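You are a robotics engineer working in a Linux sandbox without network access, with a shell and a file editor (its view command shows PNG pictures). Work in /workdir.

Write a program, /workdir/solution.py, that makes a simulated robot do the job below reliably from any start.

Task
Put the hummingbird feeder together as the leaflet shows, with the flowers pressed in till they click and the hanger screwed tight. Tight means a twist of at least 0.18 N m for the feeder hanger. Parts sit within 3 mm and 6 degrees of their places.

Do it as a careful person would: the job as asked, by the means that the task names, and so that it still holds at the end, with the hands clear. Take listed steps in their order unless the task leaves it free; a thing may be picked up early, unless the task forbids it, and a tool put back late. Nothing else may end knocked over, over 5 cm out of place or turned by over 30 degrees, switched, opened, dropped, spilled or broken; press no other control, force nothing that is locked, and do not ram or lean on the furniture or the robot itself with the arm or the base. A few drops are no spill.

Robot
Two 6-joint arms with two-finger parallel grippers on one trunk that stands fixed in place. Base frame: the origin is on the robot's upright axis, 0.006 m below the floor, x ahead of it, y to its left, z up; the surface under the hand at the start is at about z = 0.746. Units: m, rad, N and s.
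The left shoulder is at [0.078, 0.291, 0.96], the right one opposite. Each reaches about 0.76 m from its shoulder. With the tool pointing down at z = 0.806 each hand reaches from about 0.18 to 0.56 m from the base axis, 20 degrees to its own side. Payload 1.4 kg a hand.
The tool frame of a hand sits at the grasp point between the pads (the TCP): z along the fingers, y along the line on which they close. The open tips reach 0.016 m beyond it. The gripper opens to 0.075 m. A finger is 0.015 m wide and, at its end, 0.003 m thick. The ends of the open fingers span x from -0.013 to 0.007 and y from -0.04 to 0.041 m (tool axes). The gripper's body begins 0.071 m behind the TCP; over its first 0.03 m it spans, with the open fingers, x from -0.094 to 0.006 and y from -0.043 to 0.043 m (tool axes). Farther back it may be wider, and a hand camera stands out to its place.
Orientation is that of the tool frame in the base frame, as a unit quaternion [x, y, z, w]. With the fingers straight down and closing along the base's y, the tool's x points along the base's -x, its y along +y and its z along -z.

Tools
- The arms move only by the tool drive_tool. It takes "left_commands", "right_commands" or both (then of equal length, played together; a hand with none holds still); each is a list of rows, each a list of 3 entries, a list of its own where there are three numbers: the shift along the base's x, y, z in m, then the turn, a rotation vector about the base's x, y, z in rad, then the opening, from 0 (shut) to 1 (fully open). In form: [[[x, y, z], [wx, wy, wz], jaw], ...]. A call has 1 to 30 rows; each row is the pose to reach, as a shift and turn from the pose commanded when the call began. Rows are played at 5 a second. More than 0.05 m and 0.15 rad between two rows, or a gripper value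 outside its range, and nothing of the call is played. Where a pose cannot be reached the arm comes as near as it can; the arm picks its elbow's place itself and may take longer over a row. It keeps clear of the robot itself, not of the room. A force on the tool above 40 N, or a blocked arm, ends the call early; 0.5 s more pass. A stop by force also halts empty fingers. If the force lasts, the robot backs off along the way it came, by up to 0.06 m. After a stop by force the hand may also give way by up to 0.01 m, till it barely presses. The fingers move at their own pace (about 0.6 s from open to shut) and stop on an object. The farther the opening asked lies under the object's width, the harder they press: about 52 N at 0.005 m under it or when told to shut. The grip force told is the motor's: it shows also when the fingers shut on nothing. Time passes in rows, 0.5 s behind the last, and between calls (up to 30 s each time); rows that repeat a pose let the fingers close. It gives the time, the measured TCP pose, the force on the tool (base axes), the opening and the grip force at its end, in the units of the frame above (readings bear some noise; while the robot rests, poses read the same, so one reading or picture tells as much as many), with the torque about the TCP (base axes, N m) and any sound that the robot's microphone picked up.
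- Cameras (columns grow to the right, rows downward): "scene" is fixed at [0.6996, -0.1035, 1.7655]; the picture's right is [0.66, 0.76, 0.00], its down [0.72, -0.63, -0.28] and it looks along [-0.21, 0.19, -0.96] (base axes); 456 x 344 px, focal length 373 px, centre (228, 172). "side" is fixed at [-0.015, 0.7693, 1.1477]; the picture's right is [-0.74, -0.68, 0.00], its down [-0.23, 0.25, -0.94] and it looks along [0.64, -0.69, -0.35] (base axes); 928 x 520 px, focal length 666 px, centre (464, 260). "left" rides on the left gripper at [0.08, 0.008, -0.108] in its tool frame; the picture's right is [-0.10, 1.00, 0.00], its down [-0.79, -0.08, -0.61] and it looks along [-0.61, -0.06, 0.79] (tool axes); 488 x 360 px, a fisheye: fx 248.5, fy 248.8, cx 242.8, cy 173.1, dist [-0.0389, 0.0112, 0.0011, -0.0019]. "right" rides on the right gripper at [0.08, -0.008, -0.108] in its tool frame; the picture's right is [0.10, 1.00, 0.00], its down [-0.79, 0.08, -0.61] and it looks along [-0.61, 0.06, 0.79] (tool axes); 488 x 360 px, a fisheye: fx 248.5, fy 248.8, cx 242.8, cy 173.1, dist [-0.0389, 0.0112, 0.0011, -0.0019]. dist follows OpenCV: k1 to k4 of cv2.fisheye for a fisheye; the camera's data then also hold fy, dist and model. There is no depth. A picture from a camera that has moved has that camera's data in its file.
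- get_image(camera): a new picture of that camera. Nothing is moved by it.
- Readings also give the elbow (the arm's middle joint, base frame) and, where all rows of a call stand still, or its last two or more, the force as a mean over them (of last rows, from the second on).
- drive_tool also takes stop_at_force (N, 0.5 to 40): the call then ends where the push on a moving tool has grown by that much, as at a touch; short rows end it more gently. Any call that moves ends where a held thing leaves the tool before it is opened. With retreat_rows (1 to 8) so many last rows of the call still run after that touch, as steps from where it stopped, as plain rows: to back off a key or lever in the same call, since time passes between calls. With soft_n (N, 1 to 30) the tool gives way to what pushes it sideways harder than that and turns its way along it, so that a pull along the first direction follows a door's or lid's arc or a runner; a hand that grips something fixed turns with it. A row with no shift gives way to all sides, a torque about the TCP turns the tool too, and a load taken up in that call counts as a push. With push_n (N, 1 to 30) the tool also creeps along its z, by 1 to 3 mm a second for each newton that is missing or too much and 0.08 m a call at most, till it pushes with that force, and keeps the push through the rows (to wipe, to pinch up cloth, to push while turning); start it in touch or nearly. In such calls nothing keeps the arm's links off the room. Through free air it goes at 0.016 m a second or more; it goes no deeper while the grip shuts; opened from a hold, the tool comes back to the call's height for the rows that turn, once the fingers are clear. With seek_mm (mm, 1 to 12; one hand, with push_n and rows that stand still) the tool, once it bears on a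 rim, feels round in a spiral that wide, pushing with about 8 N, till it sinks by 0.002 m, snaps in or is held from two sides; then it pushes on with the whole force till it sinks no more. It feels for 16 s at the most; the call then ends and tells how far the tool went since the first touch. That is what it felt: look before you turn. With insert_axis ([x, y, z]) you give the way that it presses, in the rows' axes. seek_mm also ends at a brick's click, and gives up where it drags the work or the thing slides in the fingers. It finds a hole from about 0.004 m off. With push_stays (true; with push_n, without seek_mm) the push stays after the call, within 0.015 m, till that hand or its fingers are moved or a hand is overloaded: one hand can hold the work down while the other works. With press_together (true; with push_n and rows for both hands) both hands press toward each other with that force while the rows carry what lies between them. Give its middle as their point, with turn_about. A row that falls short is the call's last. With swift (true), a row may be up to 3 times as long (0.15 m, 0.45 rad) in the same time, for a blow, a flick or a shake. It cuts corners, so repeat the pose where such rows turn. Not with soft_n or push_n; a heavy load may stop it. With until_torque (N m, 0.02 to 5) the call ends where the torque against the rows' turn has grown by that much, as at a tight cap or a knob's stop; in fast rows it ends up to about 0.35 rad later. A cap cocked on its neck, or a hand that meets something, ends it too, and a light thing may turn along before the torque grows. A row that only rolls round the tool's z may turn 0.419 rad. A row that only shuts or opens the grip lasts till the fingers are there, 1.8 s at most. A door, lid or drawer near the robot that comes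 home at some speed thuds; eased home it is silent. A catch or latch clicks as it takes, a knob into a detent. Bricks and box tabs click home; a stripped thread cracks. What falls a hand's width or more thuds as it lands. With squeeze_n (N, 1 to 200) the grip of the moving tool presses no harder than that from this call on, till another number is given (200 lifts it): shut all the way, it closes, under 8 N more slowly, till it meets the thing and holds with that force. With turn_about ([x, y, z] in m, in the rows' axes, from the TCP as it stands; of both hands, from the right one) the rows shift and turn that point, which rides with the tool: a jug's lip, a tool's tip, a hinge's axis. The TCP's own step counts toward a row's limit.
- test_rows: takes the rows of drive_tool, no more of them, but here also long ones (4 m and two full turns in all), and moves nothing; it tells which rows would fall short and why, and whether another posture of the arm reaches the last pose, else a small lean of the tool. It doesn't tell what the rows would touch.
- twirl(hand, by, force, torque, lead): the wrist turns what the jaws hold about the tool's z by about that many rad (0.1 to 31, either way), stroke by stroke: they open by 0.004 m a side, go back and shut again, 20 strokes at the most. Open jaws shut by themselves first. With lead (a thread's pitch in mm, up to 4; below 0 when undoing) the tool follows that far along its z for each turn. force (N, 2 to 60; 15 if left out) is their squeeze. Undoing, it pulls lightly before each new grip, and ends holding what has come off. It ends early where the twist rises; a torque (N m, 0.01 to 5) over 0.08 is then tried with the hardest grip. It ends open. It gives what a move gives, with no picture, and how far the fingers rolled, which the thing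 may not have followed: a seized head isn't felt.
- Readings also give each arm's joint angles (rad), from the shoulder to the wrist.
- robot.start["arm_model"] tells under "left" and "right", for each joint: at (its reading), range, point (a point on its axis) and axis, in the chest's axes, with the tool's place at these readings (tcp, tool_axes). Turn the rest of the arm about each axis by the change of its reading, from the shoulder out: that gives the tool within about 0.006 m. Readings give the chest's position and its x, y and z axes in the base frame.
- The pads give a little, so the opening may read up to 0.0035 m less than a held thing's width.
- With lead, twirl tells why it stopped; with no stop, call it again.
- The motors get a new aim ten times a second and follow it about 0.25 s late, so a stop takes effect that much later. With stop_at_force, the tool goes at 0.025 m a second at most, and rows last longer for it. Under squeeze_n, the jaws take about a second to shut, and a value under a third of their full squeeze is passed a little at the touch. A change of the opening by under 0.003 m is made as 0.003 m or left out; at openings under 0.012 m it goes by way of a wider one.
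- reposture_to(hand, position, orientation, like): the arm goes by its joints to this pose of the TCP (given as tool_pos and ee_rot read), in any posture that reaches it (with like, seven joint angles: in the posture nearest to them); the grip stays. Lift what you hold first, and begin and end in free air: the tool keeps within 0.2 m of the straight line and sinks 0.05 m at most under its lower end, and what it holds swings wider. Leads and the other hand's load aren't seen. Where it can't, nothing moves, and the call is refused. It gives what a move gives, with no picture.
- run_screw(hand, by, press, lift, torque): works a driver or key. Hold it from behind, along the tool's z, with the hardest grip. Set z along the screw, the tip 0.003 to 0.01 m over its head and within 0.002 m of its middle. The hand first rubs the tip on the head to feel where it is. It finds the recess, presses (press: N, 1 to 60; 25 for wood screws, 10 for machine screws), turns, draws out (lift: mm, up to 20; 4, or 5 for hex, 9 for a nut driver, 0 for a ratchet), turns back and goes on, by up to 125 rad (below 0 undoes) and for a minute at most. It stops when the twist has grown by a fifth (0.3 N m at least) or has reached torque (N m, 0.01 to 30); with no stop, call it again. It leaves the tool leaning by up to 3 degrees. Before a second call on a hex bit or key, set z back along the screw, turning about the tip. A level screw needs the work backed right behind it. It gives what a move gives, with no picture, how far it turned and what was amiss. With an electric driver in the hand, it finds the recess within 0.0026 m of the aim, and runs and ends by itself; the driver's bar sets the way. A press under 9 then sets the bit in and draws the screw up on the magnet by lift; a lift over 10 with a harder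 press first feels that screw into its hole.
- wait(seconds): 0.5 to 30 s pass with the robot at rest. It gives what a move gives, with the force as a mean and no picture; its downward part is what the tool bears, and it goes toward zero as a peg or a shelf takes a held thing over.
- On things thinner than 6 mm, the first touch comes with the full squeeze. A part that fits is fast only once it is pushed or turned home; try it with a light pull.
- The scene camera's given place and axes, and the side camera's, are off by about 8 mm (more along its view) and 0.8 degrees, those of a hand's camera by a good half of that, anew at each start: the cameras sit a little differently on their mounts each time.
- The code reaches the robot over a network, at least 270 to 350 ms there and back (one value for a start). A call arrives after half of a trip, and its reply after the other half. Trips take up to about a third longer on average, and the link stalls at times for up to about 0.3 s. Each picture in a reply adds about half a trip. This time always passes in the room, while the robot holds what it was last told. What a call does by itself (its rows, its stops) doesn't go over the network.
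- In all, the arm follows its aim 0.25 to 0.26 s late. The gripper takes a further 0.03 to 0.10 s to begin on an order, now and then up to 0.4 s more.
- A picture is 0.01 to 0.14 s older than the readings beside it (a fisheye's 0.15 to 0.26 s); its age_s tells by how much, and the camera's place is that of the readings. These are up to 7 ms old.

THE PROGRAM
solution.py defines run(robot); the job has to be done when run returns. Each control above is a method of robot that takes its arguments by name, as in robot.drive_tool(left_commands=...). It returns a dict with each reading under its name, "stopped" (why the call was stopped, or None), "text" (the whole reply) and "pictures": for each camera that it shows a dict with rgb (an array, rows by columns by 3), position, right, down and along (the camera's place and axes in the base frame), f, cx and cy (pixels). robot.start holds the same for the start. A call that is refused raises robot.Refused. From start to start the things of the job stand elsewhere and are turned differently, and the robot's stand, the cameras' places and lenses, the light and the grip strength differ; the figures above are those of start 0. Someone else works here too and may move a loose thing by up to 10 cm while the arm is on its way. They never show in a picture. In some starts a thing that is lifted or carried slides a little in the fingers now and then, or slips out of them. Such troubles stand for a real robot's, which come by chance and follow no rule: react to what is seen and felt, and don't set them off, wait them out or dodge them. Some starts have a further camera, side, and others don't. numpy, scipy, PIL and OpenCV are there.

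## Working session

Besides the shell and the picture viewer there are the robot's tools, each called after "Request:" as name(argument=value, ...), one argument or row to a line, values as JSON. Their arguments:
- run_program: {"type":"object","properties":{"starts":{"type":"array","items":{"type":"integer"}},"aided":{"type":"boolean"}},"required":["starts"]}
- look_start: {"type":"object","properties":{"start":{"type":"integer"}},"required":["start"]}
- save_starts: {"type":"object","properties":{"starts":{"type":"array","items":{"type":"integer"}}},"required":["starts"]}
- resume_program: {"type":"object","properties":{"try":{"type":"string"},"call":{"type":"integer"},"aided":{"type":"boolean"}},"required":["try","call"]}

Start 0 reads:
t: 0.0
left_tool_pos: [0.2884, 0.1677, 0.9918]
left_ee_rot: [0.0, 1.0, -0.004, -0.002]
left_wrist_force: [-0.5, 0.5, -0.2]
left_moment: [0.02, 0.02, 0.01]
left_grip_width: 0.0751
left_grasp_force: 0.1
left_joint angles: [0.449, 0.117, 0.0, 1.656, 1.368, 1.564, 0.449]
left_elbow: [0.106, 0.2779, 1.222]
right_tool_pos: [0.3171, -0.1044, 0.9694]
right_ee_rot: [-0.001, 1.0, 0.005, 0.001]
right_wrist_force: [-0.4, 0.9, -0.5]
right_moment: [-0.03, 0.03, 0.0]
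right_grip_width: 0.0751
right_grasp_force: 0.1
right_joint angles: [0.572, 0.328, 0.0, 1.484, 1.323, 1.564, 0.571]
right_elbow: [0.1482, -0.243, 1.2102]
chest position: [-0.0001, -0.0, 0.9598]
chest axes: [[1.0, 0.0, 0.0], [0.0, 1.0, 0.0], [0.0, 0.0, 1.0]]
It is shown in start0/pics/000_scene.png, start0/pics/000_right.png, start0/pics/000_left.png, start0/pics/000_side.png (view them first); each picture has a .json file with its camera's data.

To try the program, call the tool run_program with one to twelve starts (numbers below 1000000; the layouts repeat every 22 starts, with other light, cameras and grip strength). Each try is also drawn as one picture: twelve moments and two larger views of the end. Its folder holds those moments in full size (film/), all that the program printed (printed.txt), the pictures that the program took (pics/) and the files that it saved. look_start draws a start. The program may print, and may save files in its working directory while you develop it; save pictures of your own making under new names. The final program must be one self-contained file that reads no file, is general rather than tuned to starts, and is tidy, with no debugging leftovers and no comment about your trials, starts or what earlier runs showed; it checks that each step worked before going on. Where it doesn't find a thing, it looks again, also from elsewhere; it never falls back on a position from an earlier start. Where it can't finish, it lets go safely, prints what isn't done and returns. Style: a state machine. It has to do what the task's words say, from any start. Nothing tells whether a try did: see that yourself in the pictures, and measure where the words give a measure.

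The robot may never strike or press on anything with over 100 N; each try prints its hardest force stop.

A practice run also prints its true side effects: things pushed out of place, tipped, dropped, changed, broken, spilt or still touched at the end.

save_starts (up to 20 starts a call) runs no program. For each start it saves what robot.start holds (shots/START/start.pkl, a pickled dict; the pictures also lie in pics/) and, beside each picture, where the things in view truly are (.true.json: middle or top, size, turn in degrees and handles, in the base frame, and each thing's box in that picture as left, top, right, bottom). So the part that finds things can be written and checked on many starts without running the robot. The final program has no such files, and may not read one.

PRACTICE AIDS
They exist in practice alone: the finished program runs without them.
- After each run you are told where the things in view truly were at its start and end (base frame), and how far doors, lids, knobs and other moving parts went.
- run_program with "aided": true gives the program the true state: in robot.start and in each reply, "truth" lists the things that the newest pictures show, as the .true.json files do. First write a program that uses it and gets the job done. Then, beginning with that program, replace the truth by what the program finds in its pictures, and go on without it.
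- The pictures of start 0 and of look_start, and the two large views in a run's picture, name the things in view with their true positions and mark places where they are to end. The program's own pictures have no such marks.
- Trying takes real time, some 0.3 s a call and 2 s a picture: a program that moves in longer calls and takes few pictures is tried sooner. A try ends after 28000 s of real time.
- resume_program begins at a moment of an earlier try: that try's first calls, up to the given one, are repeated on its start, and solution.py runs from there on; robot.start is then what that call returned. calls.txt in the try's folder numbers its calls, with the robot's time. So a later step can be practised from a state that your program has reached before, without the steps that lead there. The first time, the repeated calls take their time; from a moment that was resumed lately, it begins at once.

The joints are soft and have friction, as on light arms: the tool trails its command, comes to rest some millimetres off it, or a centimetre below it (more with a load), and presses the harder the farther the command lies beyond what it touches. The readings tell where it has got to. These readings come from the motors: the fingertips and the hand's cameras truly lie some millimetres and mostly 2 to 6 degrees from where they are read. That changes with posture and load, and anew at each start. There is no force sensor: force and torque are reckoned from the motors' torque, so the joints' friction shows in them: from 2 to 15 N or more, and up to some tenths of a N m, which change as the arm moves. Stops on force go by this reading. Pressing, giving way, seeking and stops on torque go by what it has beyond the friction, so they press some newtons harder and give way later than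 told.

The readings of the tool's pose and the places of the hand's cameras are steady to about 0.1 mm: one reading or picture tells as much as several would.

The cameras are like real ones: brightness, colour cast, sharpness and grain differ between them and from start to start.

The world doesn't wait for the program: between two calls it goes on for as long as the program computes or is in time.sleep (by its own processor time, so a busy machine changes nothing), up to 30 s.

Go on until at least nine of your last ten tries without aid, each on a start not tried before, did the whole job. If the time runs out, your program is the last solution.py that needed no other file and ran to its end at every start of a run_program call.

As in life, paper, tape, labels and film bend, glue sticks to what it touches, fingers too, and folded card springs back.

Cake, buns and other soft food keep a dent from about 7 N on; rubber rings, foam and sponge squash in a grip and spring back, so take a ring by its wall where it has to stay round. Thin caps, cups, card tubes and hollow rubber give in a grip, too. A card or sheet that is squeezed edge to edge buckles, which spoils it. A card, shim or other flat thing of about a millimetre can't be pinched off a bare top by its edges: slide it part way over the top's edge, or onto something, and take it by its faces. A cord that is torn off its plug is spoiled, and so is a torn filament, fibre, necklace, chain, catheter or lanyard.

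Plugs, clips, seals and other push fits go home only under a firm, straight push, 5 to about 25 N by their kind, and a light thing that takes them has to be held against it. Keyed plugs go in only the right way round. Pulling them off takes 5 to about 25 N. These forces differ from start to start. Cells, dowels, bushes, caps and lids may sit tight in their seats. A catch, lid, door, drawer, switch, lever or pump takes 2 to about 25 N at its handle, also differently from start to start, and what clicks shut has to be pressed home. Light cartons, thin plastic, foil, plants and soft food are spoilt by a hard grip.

```bash
cd /workdir; ls -laR . | head -50; for f in start0/pics/*.json; do echo $f; cat $f; echo; done; nproc; free -g; python3 -c "import cv2, scipy, numpy; print(cv2.__version__, scipy.__version__, numpy.__version__)"; pip list 2>/dev/null
```

```text
.:
total 16
drwxr-xr-x  4 agent agent 4096 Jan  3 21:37 .
drwxr-xr-x 22 root  root  4096 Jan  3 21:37 ..
drwxr-xr-x  2 agent agent 4096 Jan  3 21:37 pics
drwxr-xr-x  3 agent agent 4096 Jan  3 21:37 start0

./pics:
total 8
drwxr-xr-x 2 agent agent 4096 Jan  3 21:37 .
drwxr-xr-x 4 agent agent 4096 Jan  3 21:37 ..

./start0:
total 12
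drwxr-xr-x 3 agent agent 4096 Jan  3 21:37 .
drwxr-xr-x 4 agent agent 4096 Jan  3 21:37 ..
drwxr-xr-x 2 agent agent 4096 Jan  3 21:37 pics

./start0/pics:
total 1444
drwxr-xr-x 2 agent agent   4096 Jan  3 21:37 .
drwxr-xr-x 3 agent agent   4096 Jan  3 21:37 ..
-rw-r--r-- 1 agent agent    277 Jan  1  1970 000_left.json
-rw-r--r-- 1 agent agent 249391 Jan  1  1970 000_left.png
-rw-r--r-- 1 agent agent    274 Jan  1  1970 000_right.json
-rw-r--r-- 1 agent agent 239003 Jan  1  1970 000_right.png
-rw-r--r-- 1 agent agent    197 Jan  1  1970 000_scene.json
-rw-r--r-- 1 agent agent 234794 Jan  1  1970 000_scene.png
-rw-r--r-- 1 agent agent    198 Jan  1  1970 000_side.json
-rw-r--r-- 1 agent agent 721206 Jan  1  1970 000_side.png
start0/pics/000_left.json
{"position": [0.2089, 0.1747, 1.1001], "right": [0.0976, 0.9952, -0.0058], "down": [0.7891, -0.0738, 0.6099], "along": [0.6066, -0.0641, -0.7924], "f": 248.5, "cx": 242.8, "cy": 173.1, "fy": 248.8, "dist": [-0.0389, 0.0112, 0.0011, -0.0019], "model": "fisheye", "age_s": 0.194}
start0/pics/000_right.json
{"position": [0.2365, -0.1136, 1.0768], "right": [-0.0994, 0.995, 0.0107], "down": [0.7857, 0.0719, 0.6144], "along": [0.6105, 0.0694, -0.789], "f": 248.5, "cx": 242.8, "cy": 173.1, "fy": 248.8, "dist": [-0.0389, 0.0112, 0.0011, -0.0019], "model": "fisheye", "age_s": 0.232}
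start0/pics/000_scene.json
{"position": [0.6996, -0.1035, 1.7655], "right": [0.6552, 0.7555, 0.0], "down": [0.7245, -0.6283, -0.2836], "along": [-0.2142, 0.1858, -0.959], "f": 373.2, "cx": 228.0, "cy": 172.0, "age_s": 0.088}
start0/pics/000_side.json
{"position": [-0.015, 0.7693, 1.1477], "right": [-0.7358, -0.6772, 0.0], "down": [-0.234, 0.2542, -0.9384], "along": [0.6355, -0.6905, -0.3455], "f": 665.5, "cx": 464.0, "cy": 260.0, "age_s": 0.108}
2
               total        used        free      shared  buff/cache   available
Mem:               3           0           3           0           0           3
Swap:              0           0           0
4.12.0 1.16.1 2.3.5
```

View /workdir/start0/pics/000_scene.png

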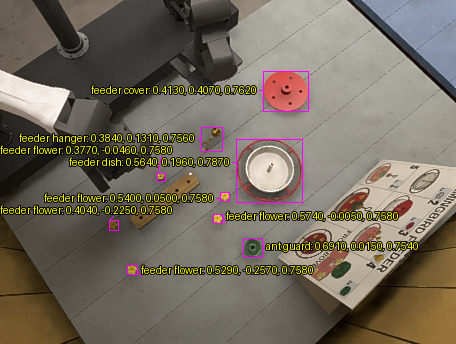

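View /workdir/start0/pics/000_right.png

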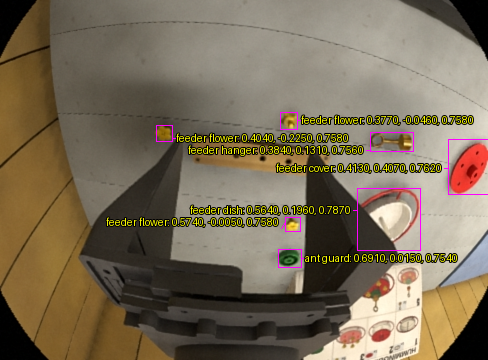

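View /workdir/start0/pics/000_left.png

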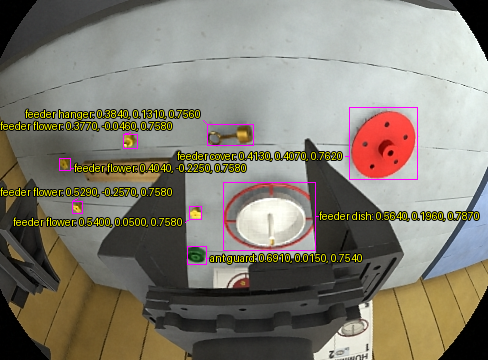

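View /workdir/start0/pics/000_side.png

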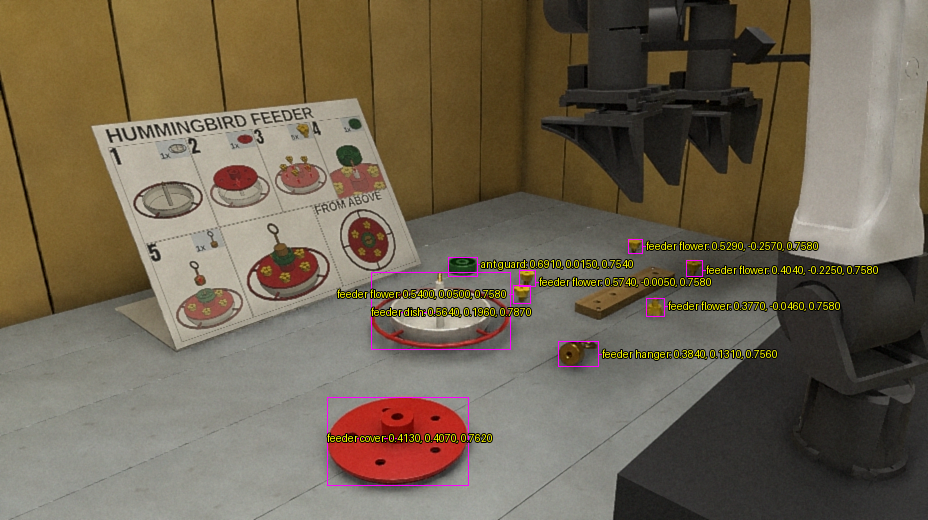

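Request:
save_starts(
  starts=[0,1,2,3,4,5,6,7,8,9,10,11,12,13,14,15,16,17,18,19],
)

```text
shots/0: start.pkl, pics/000_scene.true.json, pics/000_right.true.json, pics/000_left.true.json, pics/000_side.true.json
shots/1: start.pkl, pics/000_scene.true.json, pics/000_right.true.json, pics/000_left.true.json, pics/000_side.true.json
shots/2: start.pkl, pics/000_scene.true.json, pics/000_right.true.json, pics/000_left.true.json, pics/000_side.true.json
shots/3: start.pkl, pics/000_scene.true.json, pics/000_right.true.json, pics/000_left.true.json, pics/000_side.true.json
shots/4: start.pkl, pics/000_scene.true.json, pics/000_right.true.json, pics/000_left.true.json, pics/000_side.true.json
shots/5: start.pkl, pics/000_scene.true.json, pics/000_right.true.json, pics/000_left.true.json, pics/000_side.true.json
shots/6: start.pkl, pics/000_scene.true.json, pics/000_right.true.json, pics/000_left.true.json, pics/000_side.true.json
shots/7: start.pkl, pics/000_scene.true.json, pics/000_right.true.json, pics/000_left.true.json, pics/000_side.true.json
shots/8: start.pkl, pics/000_scene.true.json, pics/000_right.true.json, pics/000_left.true.json, pics/000_side.true.json
shots/9: start.pkl, pics/000_scene.true.json, pics/000_right.true.json, pics/000_left.true.json, pics/000_side.true.json
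shots/10: start.pkl, pics/000_scene.true.json, pics/000_right.true.json, pics/000_left.true.json, pics/000_side.true.json
shots/11: start.pkl, pics/000_scene.true.json, pics/000_right.true.json, pics/000_left.true.json, pics/000_side.true.json
shots/12: start.pkl, pics/000_scene.true.json, pics/000_right.true.json, pics/000_left.true.json, pics/000_side.true.json
shots/13: start.pkl, pics/000_scene.true.json, pics/000_right.true.json, pics/000_left.true.json, pics/000_side.true.json
shots/14: start.pkl, pics/000_scene.true.json, pics/000_right.true.json, pics/000_left.true.json, pics/000_side.true.json
shots/15: start.pkl, pics/000_scene.true.json, pics/000_right.true.json, pics/000_left.true.json, pics/000_side.true.json
shots/16: start.pkl, pics/000_scene.true.json, pics/000_right.true.json, pics/000_left.true.json, pics/000_side.true.json
shots/17: start.pkl, pics/000_scene.true.json, pics/000_right.true.json, pics/000_left.true.json, pics/000_side.true.json
shots/18: start.pkl, pics/000_scene.true.json, pics/000_right.true.json, pics/000_left.true.json, pics/000_side.true.json
shots/19: start.pkl, pics/000_scene.true.json, pics/000_right.true.json, pics/000_left.true.json, pics/000_side.true.json
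```

```bash
cd /workdir; ls -R shots | head -40; for f in shots/0/pics/*.true.json; do echo $f; cat $f; echo; done
```

```text
shots:
0
1
10
11
12
13
14
15
16
17
18
19
2
3
4
5
6
7
8
9

shots/0:
pics
start.pkl

shots/0/pics:
000_left.json
000_left.png
000_left.true.json
000_right.json
000_right.png
000_right.true.json
000_scene.json
000_scene.png
000_scene.true.json
000_side.json
000_side.png
000_side.true.json

shots/0/pics/000_left.true.json
{"time_s": 0.0, "things": [{"name": "feeder dish", "centre": [0.564, 0.196, 0.787], "size": [0.187, 0.187, 0.081], "yaw": 179.0, "tilt": 0, "foot_top_z": [0.746, 0.827], "box": [223, 182, 315, 250]}, {"name": "feeder cover", "centre": [0.413, 0.407, 0.762], "size": [0.136, 0.136, 0.031], "yaw": -171.0, "tilt": 0, "foot_top_z": [0.746, 0.777], "box": [349, 107, 417, 179]}, {"name": "ant guard", "centre": [0.691, 0.015, 0.754], "size": [0.048, 0.048, 0.016], "yaw": 79.0, "tilt": 0, "foot_top_z": [0.746, 0.762], "box": [187, 246, 206, 264]}, {"name": "feeder flower", "centre": [0.54, 0.05, 0.758], "size": [0.024, 0.024, 0.023], "yaw": 109.0, "tilt": 0, "foot_top_z": [0.746, 0.769], "box": [189, 206, 201, 219]}, {"name": "feeder flower", "centre": [0.574, -0.005, 0.758], "size": [0.024, 0.024, 0.023], "yaw": 52.0, "tilt": 0, "foot_top_z": [0.746, 0.769]}, {"name": "feeder flower", "centre": [0.377, -0.046, 0.758], "size": [0.024, 0.024, 0.023], "yaw": -145.0, "tilt": 180, "foot_top_z": [0.746, 0.769], "box": [123, 134, 137, 148]}, {"name": "feeder flower", "centre": [0.529, -0.257, 0.758], "size": [0.024, 0.024, 0.023], "yaw": 62.0, "tilt": 0, "foot_top_z": [0.746, 0.769], "box": [72, 201, 82, 213]}, {"name": "feeder flower", "centre": [0.404, -0.225, 0.758], "size": [0.024, 0.024, 0.023], "yaw": -165.0, "tilt": 0, "foot_top_z": [0.746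, 0.769], "box": [59, 158, 70, 170]}, {"name": "feeder hanger", "centre": [0.384, 0.131, 0.756], "size": [0.028, 0.028, 0.074], "yaw": 11.0, "tilt": 102, "foot_top_z": [0.734, 0.777], "box": [207, 124, 253, 145]}]}
shots/0/pics/000_right.true.json
{"time_s": 0.0, "things": [{"name": "feeder dish", "centre": [0.564, 0.196, 0.787], "size": [0.187, 0.187, 0.081], "yaw": 179.0, "tilt": 0, "foot_top_z": [0.746, 0.827], "box": [357, 188, 420, 250]}, {"name": "feeder cover", "centre": [0.413, 0.407, 0.762], "size": [0.136, 0.136, 0.031], "yaw": -171.0, "tilt": 0, "foot_top_z": [0.746, 0.777], "box": [448, 139, 488, 194]}, {"name": "ant guard", "centre": [0.691, 0.015, 0.754], "size": [0.048, 0.048, 0.016], "yaw": 79.0, "tilt": 0, "foot_top_z": [0.746, 0.762], "box": [278, 249, 301, 267]}, {"name": "feeder flower", "centre": [0.54, 0.05, 0.758], "size": [0.024, 0.024, 0.023], "yaw": 109.0, "tilt": 0, "foot_top_z": [0.746, 0.769]}, {"name": "feeder flower", "centre": [0.574, -0.005, 0.758], "size": [0.024, 0.024, 0.023], "yaw": 52.0, "tilt": 0, "foot_top_z": [0.746, 0.769], "box": [285, 217, 300, 231]}, {"name": "feeder flower", "centre": [0.377, -0.046, 0.758], "size": [0.024, 0.024, 0.023], "yaw": -145.0, "tilt": 180, "foot_top_z": [0.746, 0.769], "box": [280, 112, 297, 129]}, {"name": "feeder flower", "centre": [0.529, -0.257, 0.758], "size": [0.024, 0.024, 0.023], "yaw": 62.0, "tilt": 0, "foot_top_z": [0.746, 0.769]}, {"name": "feeder flower", "centre": [0.404, -0.225, 0.758], "size": [0.024, 0.024, 0.023], "yaw": -165.0, "tilt": 0, "foot_top_z": [0.746, 0.769], "box": [156, 125, 172, 141]}, {"name": "feeder hanger", "centre": [0.384, 0.131, 0.756], "size": [0.028, 0.028, 0.074], "yaw": 11.0, "tilt": 102, "foot_top_z": [0.734, 0.777], "box": [370, 132, 413, 151]}]}
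shots/0/pics/000_scene.true.json
{"time_s": 0.0, "things": [{"name": "feeder dish", "centre": [0.564, 0.196, 0.787], "size": [0.187, 0.187, 0.081], "yaw": 179.0, "tilt": 0, "foot_top_z": [0.746, 0.827], "box": [236, 139, 302, 202]}, {"name": "feeder cover", "centre": [0.413, 0.407, 0.762], "size": [0.136, 0.136, 0.031], "yaw": -171.0, "tilt": 0, "foot_top_z": [0.746, 0.777], "box": [263, 71, 308, 111]}, {"name": "ant guard", "centre": [0.691, 0.015, 0.754], "size": [0.048, 0.048, 0.016], "yaw": 79.0, "tilt": 0, "foot_top_z": [0.746, 0.762], "box": [243, 238, 262, 257]}, {"name": "feeder flower", "centre": [0.54, 0.05, 0.758], "size": [0.024, 0.024, 0.023], "yaw": 109.0, "tilt": 0, "foot_top_z": [0.746, 0.769], "box": [220, 192, 229, 201]}, {"name": "feeder flower", "centre": [0.574, -0.005, 0.758], "size": [0.024, 0.024, 0.023], "yaw": 52.0, "tilt": 0, "foot_top_z": [0.746, 0.769], "box": [213, 214, 222, 223]}, {"name": "feeder flower", "centre": [0.377, -0.046, 0.758], "size": [0.024, 0.024, 0.023], "yaw": -145.0, "tilt": 180, "foot_top_z": [0.746, 0.769], "box": [157, 173, 165, 181]}, {"name": "feeder flower", "centre": [0.529, -0.257, 0.758], "size": [0.024, 0.024, 0.023], "yaw": 62.0, "tilt": 0, "foot_top_z": [0.746, 0.769], "box": [127, 265, 137, 274]}, {"name": "feeder flower", "centre": [0.404, -0.225, 0.758], "size": [0.024, 0.024, 0.023], "yaw": -165.0, "tilt": 0, "foot_top_z": [0.746, 0.769], "box": [109, 220, 118, 230]}, {"name": "feeder hanger", "centre": [0.384, 0.131, 0.756], "size": [0.028, 0.028, 0.074], "yaw": 11.0, "tilt": 102, "foot_top_z": [0.734, 0.777], "box": [201, 127, 222, 151]}]}
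shots/0/pics/000_side.true.json
{"time_s": 0.0, "things": [{"name": "feeder dish", "centre": [0.564, 0.196, 0.787], "size": [0.187, 0.187, 0.081], "yaw": 179.0, "tilt": 0, "foot_top_z": [0.746, 0.827], "box": [371, 272, 510, 349]}, {"name": "feeder cover", "centre": [0.413, 0.407, 0.762], "size": [0.136, 0.136, 0.031], "yaw": -171.0, "tilt": 0, "foot_top_z": [0.746, 0.777], "box": [327, 397, 468, 485]}, {"name": "ant guard", "centre": [0.691, 0.015, 0.754], "size": [0.048, 0.048, 0.016], "yaw": 79.0, "tilt": 0, "foot_top_z": [0.746, 0.762], "box": [448, 257, 477, 276]}, {"name": "feeder flower", "centre": [0.54, 0.05, 0.758], "size": [0.024, 0.024, 0.023], "yaw": 109.0, "tilt": 0, "foot_top_z": [0.746, 0.769], "box": [513, 285, 530, 303]}, {"name": "feeder flower", "centre": [0.574, -0.005, 0.758], "size": [0.024, 0.024, 0.023], "yaw": 52.0, "tilt": 0, "foot_top_z": [0.746, 0.769], "box": [519, 270, 535, 286]}, {"name": "feeder flower", "centre": [0.377, -0.046, 0.758], "size": [0.024, 0.024, 0.023], "yaw": -145.0, "tilt": 180, "foot_top_z": [0.746, 0.769], "box": [646, 298, 664, 316]}, {"name": "feeder flower", "centre": [0.529, -0.257, 0.758], "size": [0.024, 0.024, 0.023], "yaw": 62.0, "tilt": 0, "foot_top_z": [0.746, 0.769], "box": [628, 239, 642, 253]}, {"name": "feeder flower", "centre": [0.404, -0.225, 0.758], "size": [0.024, 0.024, 0.023], "yaw": -165.0, "tilt": 0, "foot_top_z": [0.746, 0.769], "box": [686, 260, 702, 276]}, {"name": "feeder hanger", "centre": [0.384, 0.131, 0.756], "size": [0.028, 0.028, 0.074], "yaw": 11.0, "tilt": 102, "foot_top_z": [0.734, 0.777], "box": [558, 341, 598, 366]}]}
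```

Request:
save_starts(
  starts=[20,21,22,23,24,25,26,27,28,29,30,31,32,33,34,35,36,37,38,39],
)

```text
shots/20: start.pkl, pics/000_scene.true.json, pics/000_right.true.json, pics/000_left.true.json, pics/000_side.true.json
shots/21: start.pkl, pics/000_scene.true.json, pics/000_right.true.json, pics/000_left.true.json, pics/000_side.true.json
shots/22: start.pkl, pics/000_scene.true.json, pics/000_right.true.json, pics/000_left.true.json, pics/000_side.true.json
shots/23: start.pkl, pics/000_scene.true.json, pics/000_right.true.json, pics/000_left.true.json, pics/000_side.true.json
shots/24: start.pkl, pics/000_scene.true.json, pics/000_right.true.json, pics/000_left.true.json, pics/000_side.true.json
shots/25: start.pkl, pics/000_scene.true.json, pics/000_right.true.json, pics/000_left.true.json, pics/000_side.true.json
shots/26: start.pkl, pics/000_scene.true.json, pics/000_right.true.json, pics/000_left.true.json, pics/000_side.true.json
shots/27: start.pkl, pics/000_scene.true.json, pics/000_right.true.json, pics/000_left.true.json, pics/000_side.true.json
shots/28: start.pkl, pics/000_scene.true.json, pics/000_right.true.json, pics/000_left.true.json, pics/000_side.true.json
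shots/29: start.pkl, pics/000_scene.true.json, pics/000_right.true.json, pics/000_left.true.json, pics/000_side.true.json
shots/30: start.pkl, pics/000_scene.true.json, pics/000_right.true.json, pics/000_left.true.json, pics/000_side.true.json
shots/31: start.pkl, pics/000_scene.true.json, pics/000_right.true.json, pics/000_left.true.json, pics/000_side.true.json
shots/32: start.pkl, pics/000_scene.true.json, pics/000_right.true.json, pics/000_left.true.json, pics/000_side.true.json
shots/33: start.pkl, pics/000_scene.true.json, pics/000_right.true.json, pics/000_left.true.json, pics/000_side.true.json
shots/34: start.pkl, pics/000_scene.true.json, pics/000_right.true.json, pics/000_left.true.json, pics/000_side.true.json
shots/35: start.pkl, pics/000_scene.true.json, pics/000_right.true.json, pics/000_left.true.json, pics/000_side.true.json
shots/36: start.pkl, pics/000_scene.true.json, pics/000_right.true.json, pics/000_left.true.json, pics/000_side.true.json
shots/37: start.pkl, pics/000_scene.true.json, pics/000_right.true.json, pics/000_left.true.json, pics/000_side.true.json
shots/38: start.pkl, pics/000_scene.true.json, pics/000_right.true.json, pics/000_left.true.json, pics/000_side.true.json
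shots/39: start.pkl, pics/000_scene.true.json, pics/000_right.true.json, pics/000_left.true.json, pics/000_side.true.json
```

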